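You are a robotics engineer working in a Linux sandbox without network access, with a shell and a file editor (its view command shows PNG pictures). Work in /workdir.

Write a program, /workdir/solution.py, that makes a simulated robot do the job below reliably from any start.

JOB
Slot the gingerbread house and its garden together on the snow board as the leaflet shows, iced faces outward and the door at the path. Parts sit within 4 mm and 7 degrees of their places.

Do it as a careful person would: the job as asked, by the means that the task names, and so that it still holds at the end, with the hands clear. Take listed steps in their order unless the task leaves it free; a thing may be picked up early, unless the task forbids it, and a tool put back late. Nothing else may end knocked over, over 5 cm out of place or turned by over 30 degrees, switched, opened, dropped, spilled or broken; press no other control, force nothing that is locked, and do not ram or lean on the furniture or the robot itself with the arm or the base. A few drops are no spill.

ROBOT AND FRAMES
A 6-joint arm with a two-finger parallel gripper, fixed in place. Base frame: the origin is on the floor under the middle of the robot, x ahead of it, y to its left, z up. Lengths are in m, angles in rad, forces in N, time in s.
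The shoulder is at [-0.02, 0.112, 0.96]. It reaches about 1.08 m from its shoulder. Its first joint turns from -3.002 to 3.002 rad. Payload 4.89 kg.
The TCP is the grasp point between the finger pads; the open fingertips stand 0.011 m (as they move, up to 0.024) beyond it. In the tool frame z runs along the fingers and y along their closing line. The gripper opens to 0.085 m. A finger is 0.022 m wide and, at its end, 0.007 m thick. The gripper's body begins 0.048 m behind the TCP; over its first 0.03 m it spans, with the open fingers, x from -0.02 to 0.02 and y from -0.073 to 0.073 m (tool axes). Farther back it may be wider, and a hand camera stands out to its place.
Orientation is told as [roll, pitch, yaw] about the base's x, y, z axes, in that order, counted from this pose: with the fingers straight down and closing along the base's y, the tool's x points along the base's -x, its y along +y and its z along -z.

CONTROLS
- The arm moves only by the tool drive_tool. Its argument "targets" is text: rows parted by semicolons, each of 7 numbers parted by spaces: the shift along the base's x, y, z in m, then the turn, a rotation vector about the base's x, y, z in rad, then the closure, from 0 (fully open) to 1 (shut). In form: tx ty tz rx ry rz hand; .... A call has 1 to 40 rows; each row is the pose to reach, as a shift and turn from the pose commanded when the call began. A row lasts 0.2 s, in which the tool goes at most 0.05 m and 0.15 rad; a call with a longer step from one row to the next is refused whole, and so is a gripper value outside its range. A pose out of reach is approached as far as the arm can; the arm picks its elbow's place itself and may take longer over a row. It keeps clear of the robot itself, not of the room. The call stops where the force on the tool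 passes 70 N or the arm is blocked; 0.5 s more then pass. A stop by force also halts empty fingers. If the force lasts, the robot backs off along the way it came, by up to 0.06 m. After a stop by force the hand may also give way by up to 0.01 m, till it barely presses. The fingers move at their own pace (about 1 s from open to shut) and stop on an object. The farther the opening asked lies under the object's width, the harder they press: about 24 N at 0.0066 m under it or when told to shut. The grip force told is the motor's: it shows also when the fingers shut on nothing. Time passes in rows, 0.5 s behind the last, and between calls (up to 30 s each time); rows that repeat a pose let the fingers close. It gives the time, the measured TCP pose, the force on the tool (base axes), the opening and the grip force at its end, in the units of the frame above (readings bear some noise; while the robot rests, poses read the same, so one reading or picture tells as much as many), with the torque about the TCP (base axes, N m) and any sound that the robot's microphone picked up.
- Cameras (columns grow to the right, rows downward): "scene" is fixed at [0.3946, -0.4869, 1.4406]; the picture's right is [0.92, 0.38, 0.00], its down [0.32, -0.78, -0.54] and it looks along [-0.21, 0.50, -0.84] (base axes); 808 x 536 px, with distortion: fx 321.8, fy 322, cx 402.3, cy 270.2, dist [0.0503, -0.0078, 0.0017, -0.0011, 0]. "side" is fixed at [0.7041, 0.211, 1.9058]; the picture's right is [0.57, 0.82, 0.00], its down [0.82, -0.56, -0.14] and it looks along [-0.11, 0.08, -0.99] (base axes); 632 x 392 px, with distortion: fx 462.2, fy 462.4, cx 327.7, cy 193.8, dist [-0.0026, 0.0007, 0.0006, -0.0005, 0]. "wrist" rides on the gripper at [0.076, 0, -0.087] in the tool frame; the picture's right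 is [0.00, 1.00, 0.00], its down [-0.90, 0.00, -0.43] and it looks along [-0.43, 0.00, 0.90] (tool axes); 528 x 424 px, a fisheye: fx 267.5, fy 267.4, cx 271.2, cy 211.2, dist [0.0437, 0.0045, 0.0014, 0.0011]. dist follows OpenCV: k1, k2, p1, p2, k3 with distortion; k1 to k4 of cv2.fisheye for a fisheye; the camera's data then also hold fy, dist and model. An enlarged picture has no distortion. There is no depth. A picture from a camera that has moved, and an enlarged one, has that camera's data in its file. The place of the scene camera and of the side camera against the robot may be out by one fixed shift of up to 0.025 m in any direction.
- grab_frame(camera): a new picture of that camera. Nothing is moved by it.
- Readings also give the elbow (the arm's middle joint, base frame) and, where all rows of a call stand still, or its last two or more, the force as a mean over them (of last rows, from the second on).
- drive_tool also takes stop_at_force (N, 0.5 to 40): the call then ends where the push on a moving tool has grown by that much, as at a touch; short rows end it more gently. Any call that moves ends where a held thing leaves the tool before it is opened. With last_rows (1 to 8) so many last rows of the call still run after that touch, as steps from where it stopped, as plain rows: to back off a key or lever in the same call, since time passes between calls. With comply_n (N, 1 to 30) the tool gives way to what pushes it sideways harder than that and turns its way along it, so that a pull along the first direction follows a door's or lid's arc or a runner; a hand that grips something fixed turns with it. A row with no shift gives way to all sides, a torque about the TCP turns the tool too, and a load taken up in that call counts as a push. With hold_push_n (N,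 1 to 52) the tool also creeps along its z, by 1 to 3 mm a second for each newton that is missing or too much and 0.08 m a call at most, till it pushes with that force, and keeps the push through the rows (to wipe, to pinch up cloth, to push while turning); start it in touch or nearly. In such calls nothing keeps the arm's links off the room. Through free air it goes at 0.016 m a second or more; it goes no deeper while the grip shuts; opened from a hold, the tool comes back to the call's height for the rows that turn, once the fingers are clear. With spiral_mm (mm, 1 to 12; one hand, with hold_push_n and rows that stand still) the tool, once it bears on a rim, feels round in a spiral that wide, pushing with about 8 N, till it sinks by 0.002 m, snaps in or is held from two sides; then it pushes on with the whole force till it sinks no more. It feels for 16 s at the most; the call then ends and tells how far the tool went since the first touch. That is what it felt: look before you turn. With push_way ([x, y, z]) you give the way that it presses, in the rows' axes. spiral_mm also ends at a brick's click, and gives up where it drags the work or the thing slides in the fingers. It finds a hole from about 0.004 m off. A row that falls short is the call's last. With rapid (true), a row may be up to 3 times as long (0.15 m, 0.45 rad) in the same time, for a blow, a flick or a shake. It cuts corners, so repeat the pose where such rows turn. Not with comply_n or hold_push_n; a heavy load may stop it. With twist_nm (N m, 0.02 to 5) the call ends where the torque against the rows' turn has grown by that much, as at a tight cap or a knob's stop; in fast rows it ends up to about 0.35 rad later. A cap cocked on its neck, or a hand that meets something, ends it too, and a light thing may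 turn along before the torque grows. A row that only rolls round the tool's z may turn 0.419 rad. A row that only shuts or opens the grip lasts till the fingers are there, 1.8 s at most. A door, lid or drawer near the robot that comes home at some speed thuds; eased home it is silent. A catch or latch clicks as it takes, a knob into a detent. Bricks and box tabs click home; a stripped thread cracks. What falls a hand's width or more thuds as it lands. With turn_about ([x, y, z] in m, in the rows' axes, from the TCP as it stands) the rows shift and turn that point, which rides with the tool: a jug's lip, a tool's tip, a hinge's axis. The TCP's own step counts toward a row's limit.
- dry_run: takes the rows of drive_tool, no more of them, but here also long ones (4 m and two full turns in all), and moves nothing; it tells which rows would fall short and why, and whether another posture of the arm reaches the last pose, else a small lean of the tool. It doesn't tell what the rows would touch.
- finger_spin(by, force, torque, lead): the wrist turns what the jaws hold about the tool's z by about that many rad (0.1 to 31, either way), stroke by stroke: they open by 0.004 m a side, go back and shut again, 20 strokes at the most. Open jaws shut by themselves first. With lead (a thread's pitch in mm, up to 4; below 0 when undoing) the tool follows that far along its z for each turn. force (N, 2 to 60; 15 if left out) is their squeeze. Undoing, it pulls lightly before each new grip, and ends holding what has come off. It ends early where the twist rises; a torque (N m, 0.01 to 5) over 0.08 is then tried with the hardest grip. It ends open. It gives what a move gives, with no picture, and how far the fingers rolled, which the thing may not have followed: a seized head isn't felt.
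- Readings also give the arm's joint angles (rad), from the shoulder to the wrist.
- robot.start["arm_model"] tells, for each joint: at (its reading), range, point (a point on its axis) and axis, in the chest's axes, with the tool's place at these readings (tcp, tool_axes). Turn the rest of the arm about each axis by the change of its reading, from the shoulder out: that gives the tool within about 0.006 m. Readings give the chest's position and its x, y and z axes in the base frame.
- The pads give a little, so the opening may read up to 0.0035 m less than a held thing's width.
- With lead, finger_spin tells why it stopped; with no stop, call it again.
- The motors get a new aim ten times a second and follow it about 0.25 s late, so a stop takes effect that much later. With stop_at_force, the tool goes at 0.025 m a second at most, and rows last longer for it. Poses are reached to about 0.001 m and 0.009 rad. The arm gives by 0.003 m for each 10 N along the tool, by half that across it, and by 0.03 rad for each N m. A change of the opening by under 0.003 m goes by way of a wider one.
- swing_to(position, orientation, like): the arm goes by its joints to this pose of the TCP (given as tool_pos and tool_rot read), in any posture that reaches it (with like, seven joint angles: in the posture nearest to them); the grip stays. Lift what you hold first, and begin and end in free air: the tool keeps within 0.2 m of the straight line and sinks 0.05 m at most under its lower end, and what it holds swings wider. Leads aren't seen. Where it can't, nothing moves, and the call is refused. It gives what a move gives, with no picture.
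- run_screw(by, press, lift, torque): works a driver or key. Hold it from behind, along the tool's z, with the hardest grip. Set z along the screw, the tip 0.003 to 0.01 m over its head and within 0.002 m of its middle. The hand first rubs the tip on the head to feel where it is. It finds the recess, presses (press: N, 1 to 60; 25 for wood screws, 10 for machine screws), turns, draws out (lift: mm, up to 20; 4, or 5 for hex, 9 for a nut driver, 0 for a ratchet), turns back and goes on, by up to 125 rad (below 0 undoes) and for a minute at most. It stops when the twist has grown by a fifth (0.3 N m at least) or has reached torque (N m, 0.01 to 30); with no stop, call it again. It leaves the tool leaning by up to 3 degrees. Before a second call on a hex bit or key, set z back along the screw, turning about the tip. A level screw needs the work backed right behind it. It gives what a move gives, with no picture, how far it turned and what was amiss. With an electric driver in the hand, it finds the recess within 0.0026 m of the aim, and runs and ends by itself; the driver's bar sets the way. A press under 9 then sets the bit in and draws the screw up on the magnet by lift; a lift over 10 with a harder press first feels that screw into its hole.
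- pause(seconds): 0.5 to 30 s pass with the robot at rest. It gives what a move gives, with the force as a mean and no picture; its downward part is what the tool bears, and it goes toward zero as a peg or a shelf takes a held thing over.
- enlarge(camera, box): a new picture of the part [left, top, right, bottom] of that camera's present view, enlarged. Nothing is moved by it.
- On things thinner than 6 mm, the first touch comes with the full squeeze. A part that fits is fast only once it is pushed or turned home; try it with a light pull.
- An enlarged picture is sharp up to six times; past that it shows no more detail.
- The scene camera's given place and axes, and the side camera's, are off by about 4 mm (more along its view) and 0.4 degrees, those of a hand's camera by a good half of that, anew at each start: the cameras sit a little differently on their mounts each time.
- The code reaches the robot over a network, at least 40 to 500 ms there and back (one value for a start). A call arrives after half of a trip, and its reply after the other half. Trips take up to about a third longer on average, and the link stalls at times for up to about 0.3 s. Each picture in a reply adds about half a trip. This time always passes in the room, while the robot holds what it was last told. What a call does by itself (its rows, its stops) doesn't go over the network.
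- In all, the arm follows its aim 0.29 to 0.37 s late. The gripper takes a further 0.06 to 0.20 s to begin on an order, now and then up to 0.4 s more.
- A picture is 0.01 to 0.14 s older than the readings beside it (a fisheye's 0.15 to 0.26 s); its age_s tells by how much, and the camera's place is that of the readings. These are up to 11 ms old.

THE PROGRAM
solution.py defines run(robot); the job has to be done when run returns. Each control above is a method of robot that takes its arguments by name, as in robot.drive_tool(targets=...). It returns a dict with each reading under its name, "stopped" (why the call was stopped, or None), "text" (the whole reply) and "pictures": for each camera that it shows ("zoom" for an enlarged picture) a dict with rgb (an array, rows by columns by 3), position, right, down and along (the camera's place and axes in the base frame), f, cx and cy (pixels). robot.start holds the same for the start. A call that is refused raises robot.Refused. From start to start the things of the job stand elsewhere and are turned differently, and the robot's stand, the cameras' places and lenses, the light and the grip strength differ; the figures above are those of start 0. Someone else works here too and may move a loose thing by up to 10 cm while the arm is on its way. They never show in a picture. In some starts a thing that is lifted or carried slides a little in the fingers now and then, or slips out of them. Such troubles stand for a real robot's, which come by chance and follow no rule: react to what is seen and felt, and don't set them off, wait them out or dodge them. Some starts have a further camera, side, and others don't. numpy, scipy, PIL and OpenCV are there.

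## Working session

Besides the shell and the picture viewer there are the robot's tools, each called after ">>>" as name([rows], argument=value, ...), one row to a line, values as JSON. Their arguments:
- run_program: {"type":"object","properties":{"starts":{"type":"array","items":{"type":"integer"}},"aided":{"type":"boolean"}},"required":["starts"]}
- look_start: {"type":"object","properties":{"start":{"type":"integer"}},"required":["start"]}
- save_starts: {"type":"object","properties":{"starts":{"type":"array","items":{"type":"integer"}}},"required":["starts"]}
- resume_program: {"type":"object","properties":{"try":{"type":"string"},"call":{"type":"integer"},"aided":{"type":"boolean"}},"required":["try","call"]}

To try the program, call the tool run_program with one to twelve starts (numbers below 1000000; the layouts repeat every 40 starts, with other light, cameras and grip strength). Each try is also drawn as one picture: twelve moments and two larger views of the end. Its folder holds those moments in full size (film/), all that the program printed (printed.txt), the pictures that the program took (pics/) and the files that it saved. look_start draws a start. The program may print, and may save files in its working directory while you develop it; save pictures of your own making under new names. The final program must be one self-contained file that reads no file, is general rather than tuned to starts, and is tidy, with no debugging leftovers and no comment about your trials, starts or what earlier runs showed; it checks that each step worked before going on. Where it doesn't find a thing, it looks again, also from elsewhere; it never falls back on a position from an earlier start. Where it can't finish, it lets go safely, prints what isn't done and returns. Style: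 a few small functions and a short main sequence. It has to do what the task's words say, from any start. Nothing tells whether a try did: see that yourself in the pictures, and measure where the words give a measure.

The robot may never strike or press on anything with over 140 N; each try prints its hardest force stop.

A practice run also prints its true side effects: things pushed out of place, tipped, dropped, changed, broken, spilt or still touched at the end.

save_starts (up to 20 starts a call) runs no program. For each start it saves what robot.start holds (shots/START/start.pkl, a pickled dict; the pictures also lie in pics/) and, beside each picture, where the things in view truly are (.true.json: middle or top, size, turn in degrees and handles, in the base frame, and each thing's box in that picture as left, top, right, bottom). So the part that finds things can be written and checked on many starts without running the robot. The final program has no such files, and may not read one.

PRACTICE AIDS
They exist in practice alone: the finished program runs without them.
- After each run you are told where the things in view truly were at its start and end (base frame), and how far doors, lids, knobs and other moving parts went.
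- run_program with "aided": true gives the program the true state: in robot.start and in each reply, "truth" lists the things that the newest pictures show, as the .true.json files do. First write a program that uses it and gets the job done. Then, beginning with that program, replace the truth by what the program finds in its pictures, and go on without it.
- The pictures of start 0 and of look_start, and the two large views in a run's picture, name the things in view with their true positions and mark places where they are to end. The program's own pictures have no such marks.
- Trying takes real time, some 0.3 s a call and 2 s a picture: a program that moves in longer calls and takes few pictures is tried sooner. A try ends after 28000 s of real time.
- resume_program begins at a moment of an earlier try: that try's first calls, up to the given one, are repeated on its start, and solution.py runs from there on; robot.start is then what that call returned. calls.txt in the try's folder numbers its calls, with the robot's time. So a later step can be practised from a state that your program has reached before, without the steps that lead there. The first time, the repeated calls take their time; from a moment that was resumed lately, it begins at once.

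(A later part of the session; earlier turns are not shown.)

```bash
cd /workdir && cat src/d_plan.py src/e_vision.py
```

```text
# ---------------------------------------------------------------- planning

Grip = namedtuple('Grip', 'tool width opening cost')
HOVER, ROOM = 45, 18
GABLE_HOLDS, GABLE_TAB = [(0, 98, 0), (17, 86, 0), (57, 38, -75)], (42.8, 86.9, -45, 16, [0])
FACE_HOLDS = {'wall': [(0, 69, 0), (25, 69, 0), (59, 34, -90)], 'window gable': GABLE_HOLDS, 'door gable': GABLE_HOLDS,
              'fence': [(0, 41, 0), (25, 30, -45)]}
EDGE_HOLDS = {'wall': [(0, 37, 90, 74, (0, 15, 30)), (20, 37, 90, 74, (0, 15, 30))], 'window gable': [GABLE_TAB],
              'door gable': [GABLE_TAB, (38, 16, 0, 48, (0, 15))], 'fence': [(0, 26, 0, 60, (0, 30, 45, 60))],
              'forked fir': [(0, 58, 0, 38, (30, 45, 60))], 'pointed fir': [(0, 47, 0, 38, (30, 45, 60))]}
PAD_MIDDLE = {0: 11, 15: 7, 30: 2.5, 45: 0, 60: -2}  # by lean: from a pad's lowest corner to where it bears on an edge


class Seat(namedtuple('Seat', 'base local rim clear slack')):
    """A place for a thing on its base: it comes in from the height clear, and is guided from the height rim on."""

    @property
    def pose(self):
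        return self.base.pose @ self.local

    @property
    def up(self):
        return self.pose[:3, 2] if 0.5 < self.local[2, 2] < 0.9 else Z

    @property
    def lift(self):
        return self.up * (self.clear + 14)


def face_grips(kind):
    """Grips on both faces of a plate, with the fingers in its plane."""
    for (x, y, way), side, lean, flip in product(FACE_HOLDS.get(kind, []), (1, -1), range(-60, 61, 15), (0, 180)):
        if x or (side > 0 and abs(lean) < 50):
            tool = shift(side * x, y) @ spin(Z, side * way + lean) @ STAND @ spin(Z, flip) @ shift(z=12 - FINGERTIP)
            yield Grip(tool, 7, 19, (abs(lean) + abs(way) + x) / 10)


def edge_grips(kind):
    """Grips across a plate by two of its edges, with fingertips that stay clear of what it lies on."""
    for (x, y, way, width, leans), side, face in product(EDGE_HOLDS[kind], (1, -1), (0, 180)):
        for lean, sense, depth, flip in product(leans, (1, -1), (2.3, 1.3), (0, 180)):
            if (x or side > 0) and (lean or sense > 0):
                corner = shift(side * x, y) @ spin(Z, side * way + 90) @ spin(Y, face) \
                    @ shift(sense * PAD_MIDDLE[lean], 0, -depth)
                tool = corner @ spin(Y, 180 + sense * lean) @ shift(11 * sense, 0, -fingertip(width)) @ spin(Z, flip)
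                yield Grip(tool, width, width + 10, 25 + x / 10 - 2 * depth)


def round_grips(centre, width, floor, leans):
    """Grips from all sides on something round whose centre is that high over its floor, in upright axes."""
    for lean, way, yaw, aside in product(leans, (1, -1), range(0, 360, 15), (0, 5, -5)):
        sine, cosine = np.sin(deg(lean)), np.cos(deg(lean))
        depth = min((floor - 5.5 + 4 * cosine - (7 - aside) * sine) / cosine, 9) if lean else floor - 1.5
        if depth > 4 and (lean or way > 0):
            tool = spin(Z, yaw) @ spin(Y, 180 + way * lean) @ shift(way * aside, 0, depth - FINGERTIP)
            yield Grip(pose(centre) @ tool, width, width + 10, (lean / 20) ** 2 + abs(aside) / 10 + (9 - depth) / 3)


def grips(thing):
    """The ways to take hold of the thing, as poses of the tool in the thing's frame."""
    if thing.kind == 'roof':
        return list(round_grips((0, 0, 15.5), 18, 8.5, (0, 12, 22, 30, 38, 45)))
    if thing.kind == 'stick':
        return [Grip(shift(z=aside) @ spin(Y, way) @ STAND @ spin(Y, lean) @ shift(z=3 - FINGERTIP), 12, 22,
                     abs(lean) + abs(aside)) for way, lean, aside in product((90, -90), (0, -8, 8), (0, -20, 20))]
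    if thing.kind == 'lollipop':
        upright = inv(thing.pose) @ pose(spot(thing.pose)) @ spin(Z, heading(thing.pose[:3, 2]))
        return [grip._replace(tool=upright @ grip.tool) for grip in round_grips((0, 0, 0), 18, 9, (0, 15, 28, 38, 46))]
    if 'fir' in thing.kind:
        return [Grip(shift(*EDGE_HOLDS[thing.kind][0][:2]) @ STAND @ spin(Z, way) @ spin(Y, lean)
                     @ shift(z=9 - abs(lean) / 8 - fingertip(38)), 38, 48, abs(lean) / 3)
                for way in (90, -90) for lean in (0, 10, -10, 20, -20)] + list(edge_grips(thing.kind))
    return [*face_grips(thing.kind), *edge_grips(thing.kind)]


class Planner:
    """Chooses grips and ways that are within reach and clear of the known things."""

    def __init__(self, arm):
        self.arm, self.things = arm, []
        self.table, self.stand = Thing('table', shift(z=740) @ spin(Z, -90)), Thing('stand', pose(arm.shoulder))

    @property
    def level(self):
        return self.table.pose[2, 3]

    def gap(self, tools, hand, spare=None, enough=ROOM):
        """The smallest gap that the wrist and the hand (balls in the tool frame) keep over these poses."""
        postures = [self.arm.posture(tool) for tool in tools]
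        if min(posture.slack for posture in postures) < -3:
            return -np.inf
        beads = np.vstack([carried(tool, hand) for tool in tools] + [posture.beads for posture in postures])
        for thing in (self.table, self.stand, *self.things):
            if thing is not spare and enough > -5:
                enough = thing.gap(beads, enough)
        return enough

    def raised(self, tool, height=0):
        """The pose at that height at least, moved toward or from the shoulder as far as reach demands."""
        tool = shift(z=max(height - tool[2, 3], 0)) @ tool
        inward = unit((self.arm.shoulder - spot(tool)) * (1, 1, 0))
        for _ in range(40):
            span = self.arm.posture(tool).span
            excess = span - np.clip(span, NEAREST + 8, UPPER_ARM + FOREARM - 4)
            if not excess:
                break
            tool = pose(inward * (excess + 4 * np.sign(excess))) @ tool
        return tool

    def way(self, a, b, hand, spare):
        """Waypoints from a to b, no higher than needed and with the tool upright between them if need be; or None."""
        first, last = (self.gap([end], hand, spare) - 1.5 for end in (a, b))
        heights = np.arange(min(a[2, 3], b[2, 3]), max(a[2, 3], b[2, 3], self.level + 330) + 31, 30)
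        for upright, height in product((False, True), heights):
            stops = [a, self.raised(a, height), self.raised(b, height), b]
            if upright:
                stops[2:2] = [self.raised(self.arm.rolled(spot(p), -Z, self.arm.posture(p).roll)) for p in stops[1:3]]
            needs = [first, *[ROOM] * (len(stops) - 3), max(last, -5)]
            if all(self.gap(self.arm.glide(p, q, 12), hand, spare) >= need for p, q, need in zip(stops, stops[1:], needs)):
                return [q for p, q in zip(stops, stops[1:-1]) if max(apart(p, q)) > 0.01 < max(apart(q, b))] + [b]
        return None

    def grip_gap(self, thing, where, grip, lift):
        """Room for coming to the thing at that place with open fingers, and for lifting it from there."""
        tool, hand = where @ grip.tool, gripper_beads(grip.opening)
        gap = self.gap([tool], hand, thing, 5)
        if gap > 0:
            gap = min(self.gap([tool @ shift(z=-back) for back in (8, 20, HOVER)], hand, thing, gap),
                      self.gap([pose(lift * share) @ tool for share in (0.5, 1)], gripper_beads(grip.width), thing, gap),
                      Thing(thing.kind, where).gap(carried(tool, hand), 5) + 2.5,
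                      *[self.arm.posture(end).slack / 7 for end in (tool, pose(lift) @ tool)])
        return gap

    def picks(self, thing, choices):
        """Those of the grips that have room where the thing is now; tight ones cost more."""
        gaps = [self.grip_gap(thing, thing.pose, grip, thing.lift) for grip in choices]
        return [grip._replace(cost=grip.cost + max(4 - gap, 0)) for grip, gap in zip(choices, gaps) if gap > 0.5]

    def transfer(self, thing, picks, seats, least=0.5):
        """The best pair of one of the grips and one of the seats that leaves that gap at least, or None."""
        options, best = [], (np.inf, None)
        for grip, seat in product(picks, seats):
            tools = self.arm.aim, thing.pose @ grip.tool, seat.pose @ grip.tool
            if tools[2][2, 2] < -0.45 or least < 0:
                effort = sum(3 - np.sum(p[:3, :3] * q[:3, :3]) for p, q in zip(tools, tools[1:])) / 8
                options.append((grip.cost + effort - 4 * tools[2][2, 2] ** 2, grip, seat))
        for cost, grip, seat in sorted(options, key=lambda option: option[0])[:600]:
            gap = self.grip_gap(thing, seat.pose, grip, seat.lift) if cost < best[0] else least
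            if gap > least and cost + max(4 - gap, 0) < best[0]:
                best = cost + max(4 - gap, 0), (grip, seat)
        return best[1]

# ---------------------------------------------------------------- seeing

TABLE_TINT = np.exp([-0.2, 0, 0.13])
VIEW_ERROR, POINT_WEIGHT = {'wrist': 0.1, 'scene': 0.5}, 0.1
Edges = namedtuple('Edges', 'points pixels normals found scale view')
Match = namedtuple('Match', 'share hits')


def ramp(values, start, end):
    return np.clip((values - start) / (end - start), 0, 1)


def sample(image, pixels):
    flat = np.float32(pixels).reshape(-1, 2)
    padded = np.pad(flat, ((0, 256 - len(flat) % 256), (0, 0))).reshape(-1, 256, 2)
    values = cv2.remap(image, padded, None, cv2.INTER_LINEAR, borderMode=cv2.BORDER_REPLICATE)
    return values.reshape(-1, *image.shape[2:])[:len(flat)].reshape(*pixels.shape[:-1], *image.shape[2:])


class Eye:
    """A camera, with its error of place and its colour cast."""

    def __init__(self, arm, name):
        self.arm, self.name, self.mount, self.balance = arm, name, np.eye(4), np.ones(3)
        self.whole = View(self, arm.robot.start['pictures'][name])

    def look(self, point=None, radius=None):
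        """A new view: the whole picture, or enlarged round the point."""
        if point is None:
            return View(self, self.arm.robot.grab_frame(camera=self.name)['pictures'][self.name])
        camera = (self.arm.pose @ CAMERA if self.name == 'wrist' else self.whole.told) @ self.mount
        size = np.array(self.whole.rgb.shape[1::-1])
        half = np.clip(self.whole.picture['f'] * np.arctan2(radius, norm(point - spot(camera))), 45, 190)
        centre = np.clip(self.whole.project(point, camera), half, size - half)
        window = [int(value) for value in (*(centre - half), *(centre + half))]
        return View(self, self.arm.robot.enlarge(camera=self.name, box=window)['pictures']['zoom'])

    def adapt(self, view, points):
        """Takes the colour cast from the blue of the table among these points."""
        colours = sample(view.rgb, view.project(points))[view.colour_at('table', points) > 0.3]
        if len(colours) > 20:
            self.balance = self.balance * TABLE_TINT / np.median(colours / colours[:, 1:2], 0)


class View:
    """One picture, with what each pixel's colour says about the stuff that it shows."""

    def __init__(self, eye, picture):
        self.eye, self.picture, self.tones = eye, picture, {}
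        self.told = frame(1000 * np.array(picture['position']), picture['right'], picture['along'])
        self.tool = self.told @ inv(CAMERA) if eye.name == 'wrist' else eye.arm.pose
        self.rgb = cv2.GaussianBlur(np.float32(picture['rgb'] * eye.balance), (0, 0), 0.5)
        self.free = self.arm_mask(eye.arm.beads(self.tool))

    def camera(self):
        return self.told @ self.eye.mount

    def project(self, points, camera=None):
        local, lens = apply(inv(self.camera() if camera is None else camera), points), self.picture
        radial, centre = norm(local[..., :2], axis=-1) + 1e-9, np.array([lens['cx'], lens['cy']])
        spread = radial / np.maximum(local[..., 2], 1e-3)
        if lens.get('model') == 'fisheye':
            angle, centre = np.arctan2(radial, local[..., 2]), centre - 0.5
            spread = angle * np.polyval([*lens['dist'][::-1], 1], angle ** 2)
        elif lens.get('model'):
            spread = spread * np.polyval([*lens['dist'][1::-1], 1], np.minimum(spread, 2) ** 2)
        return local[..., :2] * (spread / radial)[..., None] * (lens['f'], lens.get('fy', lens['f'])) + centre

    def tone(self, colour):
        """For each pixel, from 0 to 1, how well it goes with that colour."""
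        if colour not in self.tones:
            red, green, blue = np.moveaxis(self.rgb + 3, 2, 0)
            warmth, cold, bright = np.log(red / green), np.log(blue / green), np.percentile(red, 97)
            neutral = ramp(warmth, -0.15, -0.07) * ramp(warmth, 0.2, 0.12) * ramp(cold, -0.24, -0.14)
            self.tones[colour] = np.float32({
                'snow': lambda: np.minimum(red, blue) / bright,
                'table': lambda: ramp(warmth, -0.07, -0.14) * ramp(cold, 0.02, 0.07) * ramp(blue / bright, 0.25, 0.35),
                'wood': lambda: ramp(warmth - cold, 0.15, 0.4),
                'biscuit': lambda: ramp(warmth, 0.27, 0.42) + ramp(warmth, -0.1, -0.25) * ramp(cold, -0.1, -0.25),
                'icing': lambda: 1 - self.tone('biscuit'),
                'red': lambda: ramp(warmth + cold, 0.12, 0.6),
                'yellow': lambda: ramp(warmth + cold, -0.35, -0.6),
                'white': lambda: neutral * ramp(red / bright, 0.3, 0.7),
                'paper': lambda: ramp(warmth, -0.13, -0.03),
                'striped': lambda: np.maximum(self.tone('red'), self.tone('white')),
            }[colour]())
        return self.tones[colour]

    def arm_mask(self, beads):
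        """1 for the pixels that show the room, 0 for those of the robot and the rim of the picture."""
        mask = np.float32(cv2.erode(np.uint8(self.rgb.sum(2) > 6), np.ones((9, 9)), borderValue=0))
        in_front = apply(inv(self.camera()), beads[:, :3])[:, 2] > beads[:, 3]
        for *centre, radius in beads[in_front & ((beads[:, 3] < 17.5) | (self.eye.name != 'wrist'))]:
            rim = self.project(Ball(None, centre, radius + 0.7).contour(spot(self.camera()), radius / 2)[0])
            cv2.fillConvexPoly(mask, np.int32(np.clip(rim, -9000, 9000)), 0)
        return mask

    def shows(self, points, things=()):
        """Which points are in the picture and hidden neither by the hand nor by these things."""
        shown = sample(self.free, self.project(points)) > 0.9
        for thing in things:
            shown[shown] = ~thing.hides(points[shown], spot(self.camera()))
        return shown

    def colour_at(self, colour, points, things=()):
        """The tone at the points; NaN where they aren't in sight."""
        flat = points.reshape(-1, 3)
        tone = np.where(self.shows(flat, things), sample(self.tone(colour), self.project(flat)), np.nan)
        return tone.reshape(points.shape[:-1])

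    def laid_out(self, colour, points, things):
        """The tone on a level grid of points; NaN where the hand or one of the things is in the way."""
        eye, origin, grain = spot(self.camera()), points[0, 0], points[0, 1, 0] - points[0, 0, 0]
        covered = np.zeros(points.shape[:2], np.uint8)
        for corners in (apply(thing.pose, solid.corners) for thing in things for solid in thing.solids):
            if corners[:, 2].max() > origin[2] - 3:
                stretch = (eye[2] - origin[2]) / np.clip(eye[2] - corners[:, 2:], 20, eye[2] - origin[2])
                shadow = np.int32(np.round((eye + (corners - eye) * stretch - origin)[:, :2] / grain))
                cv2.fillConvexPoly(covered, cv2.convexHull(shadow), 1)
        return np.where(covered, np.nan, self.colour_at(colour, points))

    def outline(self, group, things):
        """The contours of the group, as far as they are in the picture."""
        for thing in group:
            for colour, points, outward in thing.outline(spot(self.camera()), [*group, *things]):
                shown = self.shows(points + 0.5 * outward)
                if shown.any():
                    yield colour, points[shown], outward[shown]

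    def edges(self, colour, points, outward, reach):
        """Looks across the contour, as far as reach, for where the colour ends."""
        pixels = self.project(points)
        normals = self.project(points + outward) - pixels
        scale, normals = norm(normals, axis=1), unit(normals)
        span = int(2 * max(reach * np.median(scale), 1.5))
        steps = np.arange(-span - 10, span + 11) / 2
        lines = pixels[:, None] + steps[:, None] * normals[:, None]
        fall = -6 * gaussian_filter1d(sample(self.tone(colour), lines), 2.2, axis=1, order=1)
        best = 10 + np.argmax((fall * np.exp(-(steps / (0.7 * span)) ** 2))[:, 10:-10], 1)
        rows, around = np.arange(len(points))[:, None], best[:, None] + np.arange(-7, 8)
        colours = sample(self.rgb, lines)
        change = unit(colours[rows, around[:, -2:]].mean(1) - colours[rows, around[:, :2]].mean(1))
        slope = np.sum(gaussian_filter1d(colours, 1.3, axis=1, order=1)[rows, around] * change[:, None], 2)
        peak = np.maximum(slope - 0.55 * slope[:, 3:-3].max(1, keepdims=True), 0) + 1e-9
        offset = np.sum(peak * steps[around], 1) / peak.sum(1)
        found = fall[rows[:, 0], best] > (0.1 if colour == 'snow' else 0.25)
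        return Edges(points, pixels + offset[:, None] * normals, normals, found, np.maximum(scale, 1.5), self)


def shared_errors(edges, views):
    """Likely errors that many edge points have in common: a swollen contour, and a view that is off as a whole."""
    swollen = block_diag(*[np.full((e.found.sum(), 1), 0.3) for e in edges])
    off = [np.vstack([e.normals[e.found] * (e.view is view) * VIEW_ERROR[view.eye.name] for e in edges])
           for view in views]
    return np.hstack([swollen, *off])


def solve(misses, shared, scale, loose, start):
    """Robust least squares for small changes, each as likely as its entry in loose says; gives what is left too."""
    values, steps, extra = start.copy(), np.diag(loose)[loose > 0], np.zeros(shared.shape[1])
    left = misses(values)
    slopes = np.column_stack([(misses(values + 1e-3 * step) - left) / 1e-3 for step in steps] + [shared])
    for _ in range(8):
        weighted = slopes.T * POINT_WEIGHT / (scale ** 2 + left ** 2)
        change = np.linalg.solve(weighted @ slopes + np.eye(len(weighted)),
                                 weighted @ left + np.append(values[loose > 0] / loose[loose > 0], extra))
        values, extra = values - change[:len(steps)] @ steps, extra - change[len(steps):]
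        left = misses(values) + shared @ extra
    return values, left


def fit(group, views, things, loose, about=None, reaches=(3, 1.5, 1, 0.7), mount_loose=(0,) * 6):
    """Moves the group as one till its contours meet the edges in the views.

    loose gives the likely error along and about (in degrees) the axes of the frame 'about'.
    Tells what share of the contour, and how many of its points, are then met.
    """
    about = group[0].pose if about is None else about
    eye, loose = views[0].eye, np.array([*loose, *mount_loose], float)
    homes, mount, total = [thing.pose for thing in group], eye.mount, np.zeros(12)

    def placed(values):
        return about @ pose(values[:3], deg(values[3:6])) @ inv(about), mount @ pose(values[6:9], deg(values[9:]))

    def misses(values):
        motion, lens = placed(values)
        motion, lens = motion @ inv(placed(total)[0]), inv(eye.mount) @ lens
        return np.concatenate([
            (np.sum((e.view.project(apply(motion, e.points), e.view.camera() @ lens) - e.pixels) * e.normals, 1)
             / e.scale)[e.found] for e in edges])

    for reach in reaches:
        edges = [view.edges(*contour, reach) for view in views for contour in view.outline(group, things)]
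        if sum(e.found.sum() for e in edges) < 12:
            return Match(0, 0)
        total, left = solve(misses, shared_errors(edges, views), 0.3 * reach, loose, total)
        motion, eye.mount = placed(total)
        for thing, home in zip(group, homes):
            thing.pose = motion @ home
    hits = np.sum(abs(left) < 0.4)
    return Match(hits / (10 + sum(len(e.found) for e in edges)), hits)


def best_change(score, ranges, rounds, count, seed=0):
    """The pose within the ranges (shifts, and turns in degrees) that scores best among ever narrower samples."""
    kept, chance = np.zeros((1, 6)), np.random.default_rng(seed)
    for width in 0.5 ** np.arange(rounds):
        changes = np.vstack([kept, np.resize(kept, (count, 6)) + width * chance.uniform(-1, 1, (count, 6)) * ranges])
        poses = np.tile(np.eye(4), (len(changes), 1, 1))
        poses[:, :3, :3], poses[:, :3, 3] = Rotation.from_rotvec(deg(changes[:, 3:])).as_matrix(), changes[:, :3]
        order = np.argsort(-np.concatenate([score(part) for part in np.array_split(poses, count // 500)]), kind='stable')
        kept = changes[order[:count // 100]]
    return poses[order[0]]


def moved(poses, points):
    """The points as each of the poses has them."""
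    return points @ poses[:, :3, :3].transpose(0, 2, 1) + poses[:, None, :3, 3]


def realign(group, views, things, about, ranges, blur):
    """Moves the group, within the ranges along and about the axes of 'about', to where its contours stand out best."""
    contours = []
    for view in views:
        for colour, points, outward in view.outline(group, things):
            points, outward = points[::2], outward[::2]
            scale = np.median(norm(view.project(points + outward) - view.project(points), axis=1))
            contours.append((view, cv2.GaussianBlur(view.tone(colour), (0, 0), blur * scale),
                             np.vstack([points - 0.9 * blur * outward, points + 1.8 * blur * outward])))

    def contrast(changes):
        scores = np.zeros(len(changes))
        for view, tone, sides in contours:
            pixels = view.project(moved(about @ changes @ inv(about), sides)).reshape(len(changes), 2, -1, 2)
            scores -= np.sum(np.diff(sample(tone, pixels), axis=1)[:, 0] * sample(view.free, pixels).min(1), 1)
        return scores

    best = best_change(contrast, ranges, 3, 1500)
    for thing in group:
        thing.pose = about @ best @ inv(about) @ thing.pose


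def follow(group, views, things, about, loose, ranges, blur=1.2):
    """Fits the group where it is believed to be, or where a search within the ranges meets clearly more of it.

    Returns the share of the contour that is met.
    """
    rivals = [Thing(thing.kind, thing.pose) for thing in group]
    others = [thing for thing in things if thing not in group]
    match = fit(group, views, others, loose, about)
    realign(rivals, views, others, about, ranges, blur)
    rival = fit(rivals, views, others, np.maximum(loose, np.divide(ranges, 5)), about, (2.5 * blur, 3, 1.5, 1, 0.7))
    if rival.hits < 1.03 * match.hits + 5 or rival.share < match.share + 0.02:
        return match.share
    for thing, better in zip(group, rivals):
        thing.pose = better.pose
    return rival.share


def in_sight(thing, eye, things, beads):
    """Points and outward directions of the thing's contour that the eye would see past the balls."""
    _, points, outward = zip(*thing.outline(eye, things))
    points, outward = np.vstack(points), np.vstack(outward)
    centres, radii = beads[:, :3] - eye, beads[:, 3]
    depth = unit(points - eye) @ centres.T
    hidden = ((norm(centres, axis=1) ** 2 - depth ** 2 < radii ** 2) & (depth > 2.2 * radii)
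              & (depth < norm(points - eye, axis=1)[:, None])).any(1)
    return points[~hidden], outward[~hidden]


def doubt(thing, contours, about, loose):
    """The largest error to expect of a point of the thing, once fitted to what hand and fixed camera see."""
    def levers(points, ways):
        return np.hstack([ways, deg(np.cross(points, ways))])

    slopes = np.vstack([levers(apply(inv(about), points), outward @ about[:3, :3]) for points, outward in contours])
    offsets = block_diag(*[2 * error * outward for (_, outward), error in zip(contours, VIEW_ERROR.values())])
    slopes = np.hstack([slopes * loose, offsets])
    covariance = inv(np.eye(slopes.shape[1]) + 0.5 * slopes.T @ slopes)[:6, :6]
    body = apply(inv(about) @ thing.pose, thing.beads()[:, :3])
    errors = np.vstack([levers(body, np.tile(axis, (len(body), 1))) for axis in (X, Y, Z)]) * loose
    return np.sqrt(np.max(np.sum(errors @ covariance * errors, 1)))
```

```bash
cd /workdir && cat src/f_find.py src/g_scout.py
```

```text
# ---------------------------------------------------------------- finding

Footprint = namedtuple('Footprint', 'colour rings height base least')
FOOTPRINTS = {
    'board': Footprint('snow', np.split(SHAPES['board'][0].start, 8), THICK, np.eye(4), 0.2),
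    'rack': Footprint('wood', [box(0, 0, 150, 190)], THICK, np.eye(4), 0.5),
    'leaflet': Footprint('paper', [box(0, 0, 420, 194)], 0, spin(Z, 90) @ STAND, 0.1),
    'roof': Footprint('wood', [box(0, 0, 96, 128)], 7, shift(z=-7), 0.35),
    'stick': Footprint('red', [box(0, 0, 12, 110)], 14, STAND, 0.17),
    'lollipop': Footprint('red', [circle(9)], 9, np.eye(4), 0.35),
}
LYING = (6, 6, 0.3, 0.1, 0.1, 4)


def mean_seen(values, axis=None, unseen=0.0):
    """The mean of what isn't NaN, drawn toward the value for the unseen where little was seen."""
    return (np.nansum(values, axis) + 0.01 * unseen) / (np.sum(~np.isnan(values), axis) + 0.01)


def stencil(rings, yaw, grain):
    """A footprint as weights: what lies just inside its outline counts for it, what lies outside against."""
    margin = np.clip(np.ptp(rings[0], axis=0).min() / 8, 5, 12)
    half = int((norm(rings[0], axis=1).max() + margin) / grain) + 1
    inside = np.zeros((2 * half + 1,) * 2, np.uint8)
    cv2.fillPoly(inside, [np.int32(16 * (np.dot(ring, spin(Z, -yaw)[:2, :2]) / grain + half)) for ring in rings],
                 1, shift=4)
    depth, gap = (cv2.distanceTransform(mask, cv2.DIST_L2, 3) * grain for mask in (inside, 1 - inside))
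    inner, outer = inside * np.where(depth < 2 * margin, 1, 0.3), (gap > 0) & (gap < margin + grain)
    return np.float32(inner / inner.sum() - outer / outer.sum())


def mosaic(colour, views, things, centre, half, grain):
    """A level grid of points round the centre, and the tone there by all views, the nearer counting more."""
    steps = np.arange(-half, half + 1, grain)
    points = centre + np.dstack(np.meshgrid(steps, steps, [0]))
    tones = np.array([view.laid_out(colour, points, things) for view in views])
    weights = np.array([(400 / norm(points - spot(view.camera()), axis=2)) ** 4 for view in views]) * ~np.isnan(tones)
    return points, np.float32((np.nansum(tones * weights, 0) + 0.25e-3) / (weights.sum(0) + 1e-3))


def table_top(views, centre):
    """The outline of the blue table."""
    points, tone = mosaic('table', views, [], centre, 800, 5)
    blue = cv2.morphologyEx(np.uint8(tone > 0.6), cv2.MORPH_OPEN, np.ones((3, 3)))
    outline = max(cv2.findContours(blue, cv2.RETR_EXTERNAL, cv2.CHAIN_APPROX_SIMPLE)[0], key=cv2.contourArea)
    columns, rows = cv2.approxPolyDP(cv2.convexHull(outline), 1.5, True)[:, 0].T
    return Prism('table', points[rows, columns, :2], (centre[2] - 1000, centre[2] + 1000))


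def search(kind, views, things, centre, half, yaws=range(0, 180, 4), within=None):
    """The best match for a footprint on the table round the centre, in what the things don't hide, or None."""
    colour, rings, height, base, least = FOOTPRINTS[kind]
    grain = 2 if kind == 'lollipop' else 3
    points, tone = mosaic(colour, views, things, centre + height * Z, half, grain)
    if within:
        outline = np.int32((within.start - points[0, 0, :2]) / grain)
        tone *= cv2.fillConvexPoly(np.zeros_like(tone), outline, 1)
    best = least, None
    for yaw in yaws if kind != 'lollipop' else [0]:
        _, score, _, (column, row) = cv2.minMaxLoc(cv2.filter2D(tone, -1, stencil(rings, yaw, grain)))
        if score > best[0]:
            best = score, Thing(kind, pose(points[row, column]) @ spin(Z, yaw) @ base)
    return best[1]


def turn_roof(roof, views, things):
    """Turns the roof's frame so that its scallops hang toward +x."""
    options = [roof.pose, roof.pose @ spin(Z, 180)]
    roof.pose = max(options, key=lambda option: mean_seen(
        [view.colour_at('icing', apply(option, SCALLOPS.points), things) for view in views]))


def aim_lollipop(lollipop, views, things):
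    """Turns the lollipop about its ball till the stick lies on the white line in the views."""
    options = [pose(spot(lollipop.pose)) @ spin(Z, yaw) @ spin(Y, tilt)
               for yaw, tilt in product(range(0, 360, 3), (81, 70, 58, 92, 104))]
    line = grid([0], [0, -4.5, 4.5], np.arange(-12, -45, -3))
    points = np.array([apply(option, line) for option in options]).reshape(len(options), 3, -1, 3)
    tone = mean_seen([view.colour_at('white', points, things) for view in views], 0, 0.1)
    scores = (tone[:, 0] - tone[:, 1:].mean(1)).mean(1) + 0.05 * (np.arange(len(options)) % 5 == 0)
    lollipop.pose = options[np.argmax(scores)]


def examine(thing, views, things):
    """Works out exactly how a roughly found thing lies; returns the share of its contour that is met."""
    others = [other for other in things if other is not thing]
    level = pose(thing.middle())
    if thing.kind == 'lollipop':
        ball = Thing('ball', thing.pose)
        fit([ball], views, others, (6, 6, 3, 0, 0, 0), level, (6, 3))
        thing.pose = ball.pose
        aim_lollipop(thing, views, others)
        return fit([thing], views, others, (2, 2, 2, 6, 6, 0.01), reaches=(3, 1.5, 1)).share
    if thing.kind == 'stick':
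        return fit([thing], views, others, (6, 6, 3, 0.1, 0.1, 4), level, (6, 3, 1.5, 1)).share
    if thing.kind != 'roof':
        return fit([thing], views, others, LYING, level, (6, 3, 1.5, 1)).share
    panel = Thing('panel', thing.pose)
    fit([panel], views, others, LYING, level, (6, 3, 1.5))
    thing.pose = panel.pose
    turn_roof(thing, views, others)
    return fit([thing], views, others, LYING, level, (1.5, 1)).share


def stock(rack, view, things):
    """The rack's plates, all fitted to a view from the front; fir and gable are told apart later."""
    plates = [Thing(kind, rack.pose @ shift(0, RACK_ROWS[kind.split()[-1]], -SUNK) @ STAND, rack)
              for kind in ('fence', 'pointed fir', 'wall', 'window gable')]
    return plates if fit([rack, *plates], [view], things, LYING, reaches=(10, 6, 3, 1.5, 1)).share > 0.3 else None


def window_in(gable, view, things):
    panes = apply(gable.pose, grid(range(-12, 13, 3), range(22, 46, 3), [4]))
    return mean_seen(view.colour_at('yellow', panes, things))


def fork_in(fir, view, things):
    """How much better the forked outline meets the picture than the pointed one."""
    others = [other for other in things if other is not fir]
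    forked, pointed = (fit([Thing(kind, fir.pose)], [view], others, (0.5,) * 6, reaches=(1.5, 1)).share
                       for kind in ('forked fir', 'pointed fir'))
    return forked - pointed



def evidence(view, colour, gaps, things):
    """For each pixel: 1 where the colour shows, gaps in it closed; -1.5 where not; 0 where known things stand."""
    tone = view.tone(colour) + (view.tone('yellow') if colour == 'biscuit' else 0)
    size = int(gaps * view.picture['f'] / 300) | 1
    tone = cv2.morphologyEx(np.minimum(tone, 1), cv2.MORPH_CLOSE, cv2.getStructuringElement(cv2.MORPH_ELLIPSE, (size,) * 2))
    free = view.free.copy()
    for thing in things:
        for solid in thing.solids if thing.kind not in ('board', 'rack') else []:
            corners = np.int32(np.clip(view.project(apply(thing.pose, solid.corners)), -9000, 9000))
            cv2.fillConvexPoly(free, cv2.convexHull(corners), 0)
    return (2.5 * tone - 1.5) * cv2.erode(free, np.ones((5, 5)))


def fallen_poses(thing, views, things, centre, half=200, grain=3):
    """Rough poses in which the thing fills the space round the centre that all views show in its colour."""
    colour, gaps = {'stick': ('red', 16), 'lollipop': ('red', 5)}.get(thing.kind, ('biscuit', 6))
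    origin, shape = centre - (half, half, grain), np.array([2 * half, 2 * half, 150]) // grain
    cells = origin + grain * np.indices(shape).reshape(3, -1).T
    votes = np.mean([sample(evidence(view, colour, gaps, things), view.project(cells)) for view in views], 0)
    for other in things:
        votes[other.distance(cells, 0) < -1] = -1.5
    votes[cells[:, 2] < centre[2]] = -1.5
    votes = votes.reshape(shape)
    solid = thing.solids[0]
    body = grid(*[np.linspace(low + 2, high - 2, int((high - low) ** 0.55)) for low, high in zip(solid.low, solid.high)])
    body = body[solid.distance(body) < -1] - (solid.low + solid.high) / 2
    heap = gaussian_filter(np.maximum(votes - 0.2, 0), thing.radius() / 3 / grain)
    middle = origin + grain * np.array(np.unravel_index(np.argmax(heap), shape))

    def filled(poses):
        index = np.clip(np.int32((moved(poses, body) + middle - origin) / grain + 0.5), 0, shape - 1)
        return votes[index[..., 0], index[..., 1], index[..., 2]].mean(1)

    ranges = np.repeat((0.6 * thing.radius(), 180), 3)
    return [pose(middle) @ best_change(filled, ranges, 7, 8000, seed) @ pose(-(solid.low + solid.high) / 2)
            for seed in range(3)]


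def turned_over(thing, axis):
    """The thing's pose after half a turn about one of its axes through its middle."""
    middle = inv(thing.pose) @ pose(thing.middle()) @ pose(turn=turn_of(thing.pose))
    return thing.pose @ middle @ spin(axis, 180) @ inv(middle)


def examine_fallen(thing, views, things):
    """Works out exactly how a thing lies that may lie in any way; tells how well it then meets the views."""
    if thing.kind == 'lollipop':
        examine(thing, views, things)
        return fit([thing], views, things, (1, 1, 1, 3, 3, 0.01))
    loose = (4, 4, 4, 5, 5, 0.01 if thing.kind == 'stick' else 5)
    match = fit([thing], views, things, loose, reaches=(8, 5, 3, 1.5, 1))
    if thing.kind == 'stick':
        thing.pose = frame(spot(thing.pose), np.cross(Z, thing.pose[:3, 2]), thing.pose[:3, 2])
    return match


def icing_on(plate, views, things):
    """Above 0 if the plate's icing is on the face where it is believed to be, below 0 if it is on the other."""
    solid, vote = plate.solids[0], 0
    face = grid(*[np.arange(low, high, 1.3) for low, high in zip(solid.low[:2], solid.high)], [0])
    face = face[solid.distance(face) < -3]
    for view in views:
        side = unit(spot(view.camera()) - plate.middle()) @ plate.pose[:3, 2]
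        plain = view.colour_at('biscuit', apply(plate.pose, face + np.sign(side) * 4 * Z), things)
        vote += side * abs(side) * np.nansum(0.98 - plain)
    return vote


# ---------------------------------------------------------------- getting about and keeping track

LOOSE_KINDS = {'roof': 2, 'stick': 1, 'lollipop': 2}


class Dropped(Exception):
    """The held thing has left the fingers."""


class Scout:
    """Moves the hand about among the things, and finds out where they are."""

    def __init__(self, robot):
        self.arm = Arm(robot)
        self.wrist, self.scene = Eye(self.arm, 'wrist'), Eye(self.arm, 'scene')
        self.planner = Planner(self.arm)
        self.things, self.table = self.planner.things, self.planner.table
        self.board = self.top = self.held = self.hold = self.grip = None
        self.scene_works = False

    def hand(self):
        """Balls that make up the hand and what it holds, in the tool frame."""
        load = [carried(self.hold, self.held.beads())] if self.held else []
        return np.vstack([gripper_beads(self.arm.width), *load])

    def holds(self, grip):
        return self.arm.squeeze > 0.7 and -2.5 < self.arm.width - grip.width < 2.5

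    def check_grip(self):
        if self.held and not self.holds(self.grip):
            raise Dropped

    def travel(self, target, opening=None):
        """Takes the tool, with what it holds, to the target by a free way; tells whether there was one.

        The fingers go in the narrower of their present and their new opening.
        """
        if opening and opening < self.arm.opening:
            self.arm.open_to(opening)
        way = self.planner.way(self.arm.aim, target, self.hand(), self.held)
        if way is None:
            return False
        arrived = self.arm.move(*way)
        self.check_grip()
        if not arrived:
            raise Trouble('the arm was stopped on its way')
        if opening and opening > self.arm.opening:
            self.arm.open_to(opening)
        return True

    def viewpoint(self, point, distance, yaw, lean):
        """A pose from which the hand camera looks at the point, turned and leaning about as asked."""
        for turn in (0, 15, -15, 30, -30):
            tool = spin(Z, yaw + turn) @ spin(Y, 180 + lean)
            camera = tool @ CAMERA
            tool = self.planner.raised(pose(point - distance * camera[:3, 2] - spot(camera)) @ tool)
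            if abs(self.arm.posture(tool).roll) < ROLL_LIMIT - 8:
                break
        return tool

    def see(self, point, distance, yaw=0, lean=0, radius=None):
        """A view of the point, from farther off where the hand has no room that near."""
        for further in (0, 50, 100, 150):
            tool = self.viewpoint(point, distance + further, yaw, lean)
            if self.planner.gap([tool], FINGER_SWEEP) >= ROOM and self.travel(tool, 85):
                break
        return self.wrist.look(point if radius else None, radius)

    def views_of(self, thing, facing):
        """Goes from one viewpoint to another that shows the thing anew, best along the axis; yields the views so far."""
        options = [self.viewpoint(thing.middle(), 230, yaw, lean) for yaw in range(0, 360, 45) for lean in (0, -20)]
        options = [tool for tool in options if self.planner.gap([tool], FINGER_SWEEP) >= ROOM]
        sights = np.reshape([unit(spot(tool @ CAMERA) - thing.middle()) for tool in options], (-1, 3))
        values = (0.3 + abs(sights @ facing)) * [
            len(in_sight(thing, spot(tool @ CAMERA), self.things, carried(tool, gripper_beads(85)))[0])
            * (1 - apart(tool, self.arm.aim)[1] / 500) for tool in options]
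        views = []
        for _ in range(min(3, len(options))):
            best = np.argmax(values)
            values *= 1 - sights @ sights[best]
            if self.travel(options[best], 85):
                views.append(self.wrist.look(thing.middle(), thing.radius() + 40))
                yield views

    def on_board(self, x, y, z=-THICK):
        return apply(self.board.pose, (x, y, z))

    def on_table(self, point):
        return np.array([point[0], point[1], self.planner.level])

    def others(self, thing):
        return [other for other in self.things if other is not thing]

    def find_board(self):
        for y in (250, 0, 500, -250):
            centre = self.on_table((700, y))
            self.wrist.adapt(self.see(centre, 480, lean=5), centre + grid(range(-200, 200, 10), range(-400, 400, 10), [0]))
            view = self.wrist.look()
            board = search('board', [view], [], centre, 450, range(-135, -44, 4))
            if board and fit([board], [view], [], (10, 10, 10, 0, 0, 4), reaches=(10, 5, 3)).share > 0.5:
                self.board = board
                self.things.append(board)
                return view
        raise Trouble('the snow board was not found')

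    def calibrate(self, views, reaches):
        """Finds the board's place and the hand camera's error from views of the board from several sides."""
        match = fit([self.board], views, [], (10, 10, 10, 0, 0, 4), reaches=reaches, mount_loose=(4,) * 3 + (0.4,) * 3)
        if match.share < 0.6:
            raise Trouble('the views of the snow board do not agree')
        self.table.pose[2, 3] = self.on_board(0, 0)[2]

    def calibrate_scene(self, views):
        """Finds the error of the fixed camera from where it shows board and racks; tells whether that worked."""
        seen = search('board', views, [], self.on_board(0, 0), 260, [heading(self.board.pose[:3, 0])])
        if seen is None:
            return False
        self.scene.mount = inv(views[0].told) @ pose(spot(self.board.pose) - spot(seen.pose)) @ views[0].told
        fixed = [thing for thing in self.things if thing.kind in ('board', 'rack') or thing.base]
        return [fit(group, views, self.things, (0,) * 6, reaches=reaches, mount_loose=(15,) * 3 + (0.4,) * 3)
                for group, reaches in (([self.board], (8, 5, 3)), (fixed, (3, 1.5, 1, 0.7)))][-1].share > 0.4

    def survey(self):
        wide, fixed, racks = [self.find_board()], [], []
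        yaw = heading(self.board.pose[:3, 0])
        close = [self.see(self.on_board(0, 0, 0), distance, yaw + turn, lean, 150)
                 for turn, lean, distance in ((0, 0, 270), (120, -25, 270), (180, 0, 270), (90, 25, 300))]
        wide.append(self.see(self.on_board(0, 130), 350, yaw + 90, 10))
        self.calibrate(close, (8, 5, 3, 1.5, 1))
        self.scene.adapt(self.scene.whole, self.on_board(0, 0) + grid(range(-120, 300, 6), range(-400, 400, 6), [0]))
        for side in (1, -1):
            wide.append(self.see(self.on_board(side * 420, 40), 400, yaw + 90, 10))
            fixed += [self.scene.look(self.on_board(x, 0), 170) for x in (0, -side * 230)]
            rack = search('rack', wide, self.things, self.on_board(side * 260, 0), 220, yaw + np.arange(-32, 33, 4))
            if rack is None:
                raise Trouble('a rack was not found')
            wide.append(self.see(spot(rack.pose), 300, yaw + 90))
            racks.append((rack, self.wrist.look(apply(rack.pose, (0, 20, 20)), 130)))
        self.calibrate(close + wide, (2, 1, 0.7))
        self.take_stock(racks)
        self.find_table(wide)
        leaflet = search('leaflet', wide, self.things, self.on_board(0, 260), 330, yaw + np.arange(-24, 25, 3))
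        self.things += [leaflet] if leaflet else []
        self.find_loose(wide, self.on_board(0, 0), 660)
        self.scene_works = bool(self.calibrate_scene(fixed))

    def take_stock(self, racks):
        """Adds the racks with their plates, and tells the gables apart and the fir halves."""
        firs, gables = [], []
        for rack, view in racks:
            rack.pose[2, 3] = self.board.pose[2, 3]
            plates = stock(rack, view, self.things)
            if plates is None:
                raise Trouble('the plates in a rack were not recognised')
            self.things += [rack, *plates]
            firs.append((fork_in(plates[1], view, self.things), plates[1]))
            gables.append((-window_in(plates[3], view, self.things), plates[3]))
        for kind, pair in (('forked fir', firs), ('door gable', gables)):
            thing = max(pair, key=lambda entry: entry[0])[1]
            thing.kind, thing.solids = kind, SHAPES[kind]

    def find_table(self, views):
        """Finds the table's outline roughly and its near edge exactly."""
        self.top = table_top(views, self.on_board(0, 0))
        self.table.pose = self.board.pose @ shift(0, apply(inv(self.board.pose), self.top.corners)[:, 1].min(), -THICK)
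        fit([self.table], views, self.things, (0, 8, 0, 0, 0, 1), reaches=(12, 6, 3, 1.5))

    def find_loose(self, views, centre, half):
        """Adds those of the roofs, the stick and the lollipops that are still missing and show in the views."""
        for kind, count in LOOSE_KINDS.items():
            for _ in range(count - sum(thing.kind == kind for thing in self.things)):
                thing = search(kind, views, self.things, centre, half, within=self.top)
                if thing and examine(thing, views, self.things) > 0.15:
                    self.things.append(thing)
                    if kind == 'stick' and not any(other.kind == 'rest' for other in self.things):
                        self.things.append(Thing('rest', frame(self.on_table(spot(thing.pose)), thing.pose[:3, 2], Z)))

    def stations(self, near):
        """Points on the table that cover it, the nearest first."""
        points = [self.on_board(x, y) for x in range(-420, 421, 210) for y in (-80, 160)]
        return sorted(points, key=lambda point: norm(point - near))

    def look_for(self, kind):
        """Looks over the whole table till all loose things of that kind are known."""
        for turn, centre in product((0, 70), self.stations(self.on_board(420, 0))):
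            if sum(thing.kind == kind for thing in self.things) < LOOSE_KINDS.get(kind, 0):
                self.find_loose([self.see(centre, 340, heading(centre) + turn, 10)], centre, 300)

    def relocate(self, thing, guesses=()):
        """Finds a thing that fell or was moved: round its last place, at the guessed poses, then all over the table."""
        last, others = thing.pose, self.others(thing)
        for centre in [self.on_table(thing.middle()), *self.stations(thing.middle())]:
            views = [self.see(centre, 340, heading(centre) + turn, -8, 210) for turn in (-135, -45, 45, 135)]
            rough = [Thing(thing.kind, where) for where in fallen_poses(thing, views, others, centre)]
            rivals = [Thing(thing.kind, where) for where in [last, *guesses, *[found.pose for found in rough]]]
            if thing.kind not in ('stick', 'lollipop'):
                rivals += [Thing(thing.kind, turned_over(found, axis)) for found in rough
                           for axis in ((X, Y, Z) if thing.kind == 'roof' else [Z])]
            matches = [examine_fallen(rival, views, others) for rival in rivals]
            match, rival = max(zip(matches, rivals), key=lambda pair: pair[0].hits * pair[0].share)
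            if match.share > 0.25:
                thing.pose, thing.base, thing.lift = rival.pose, None, 26 * Z
                if self.confirm(thing):
                    return
        raise Trouble('the %s was not found again' % thing.kind)

    def confirm(self, thing):
        """Looks closely at a thing that was found again; tells whether it is there."""
        *_, views = [], *self.views_of(thing, thing.pose[:3, 2] if thing.kind not in ('stick', 'lollipop') else Z)
        if not views or examine_fallen(thing, views, self.others(thing)).share < 0.45:
            return False
        if thing.kind in FACE_HOLDS and icing_on(thing, views, self.others(thing)) < 0:
            thing.pose = turned_over(thing, Y)
        return True

    def track(self, base, view):
        """Keeps up with small shifts of the board or a rack, and of what stands in it."""
        before = base.pose
        fit([base], [view], self.things, (0.5, 0.5, 0, 0, 0, 0.2))
        for thing in self.things:
            if thing.base is base:
                thing.pose = base.pose @ inv(before) @ thing.pose

    def check_base(self, base):
        """Looks whether the board or a rack has been moved, and follows it."""
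        views = [self.see(spot(base.pose), 380, heading(base.pose[:3, 0]) + turn, 10) for turn in (45, 135)]
        group = [base] + [thing for thing in self.things if thing.base is base]
        follow(group, views, self.things, base.pose, (1, 1, 0, 0, 0, 0.5), (110, 110, 0, 0, 0, 25), 5)
```

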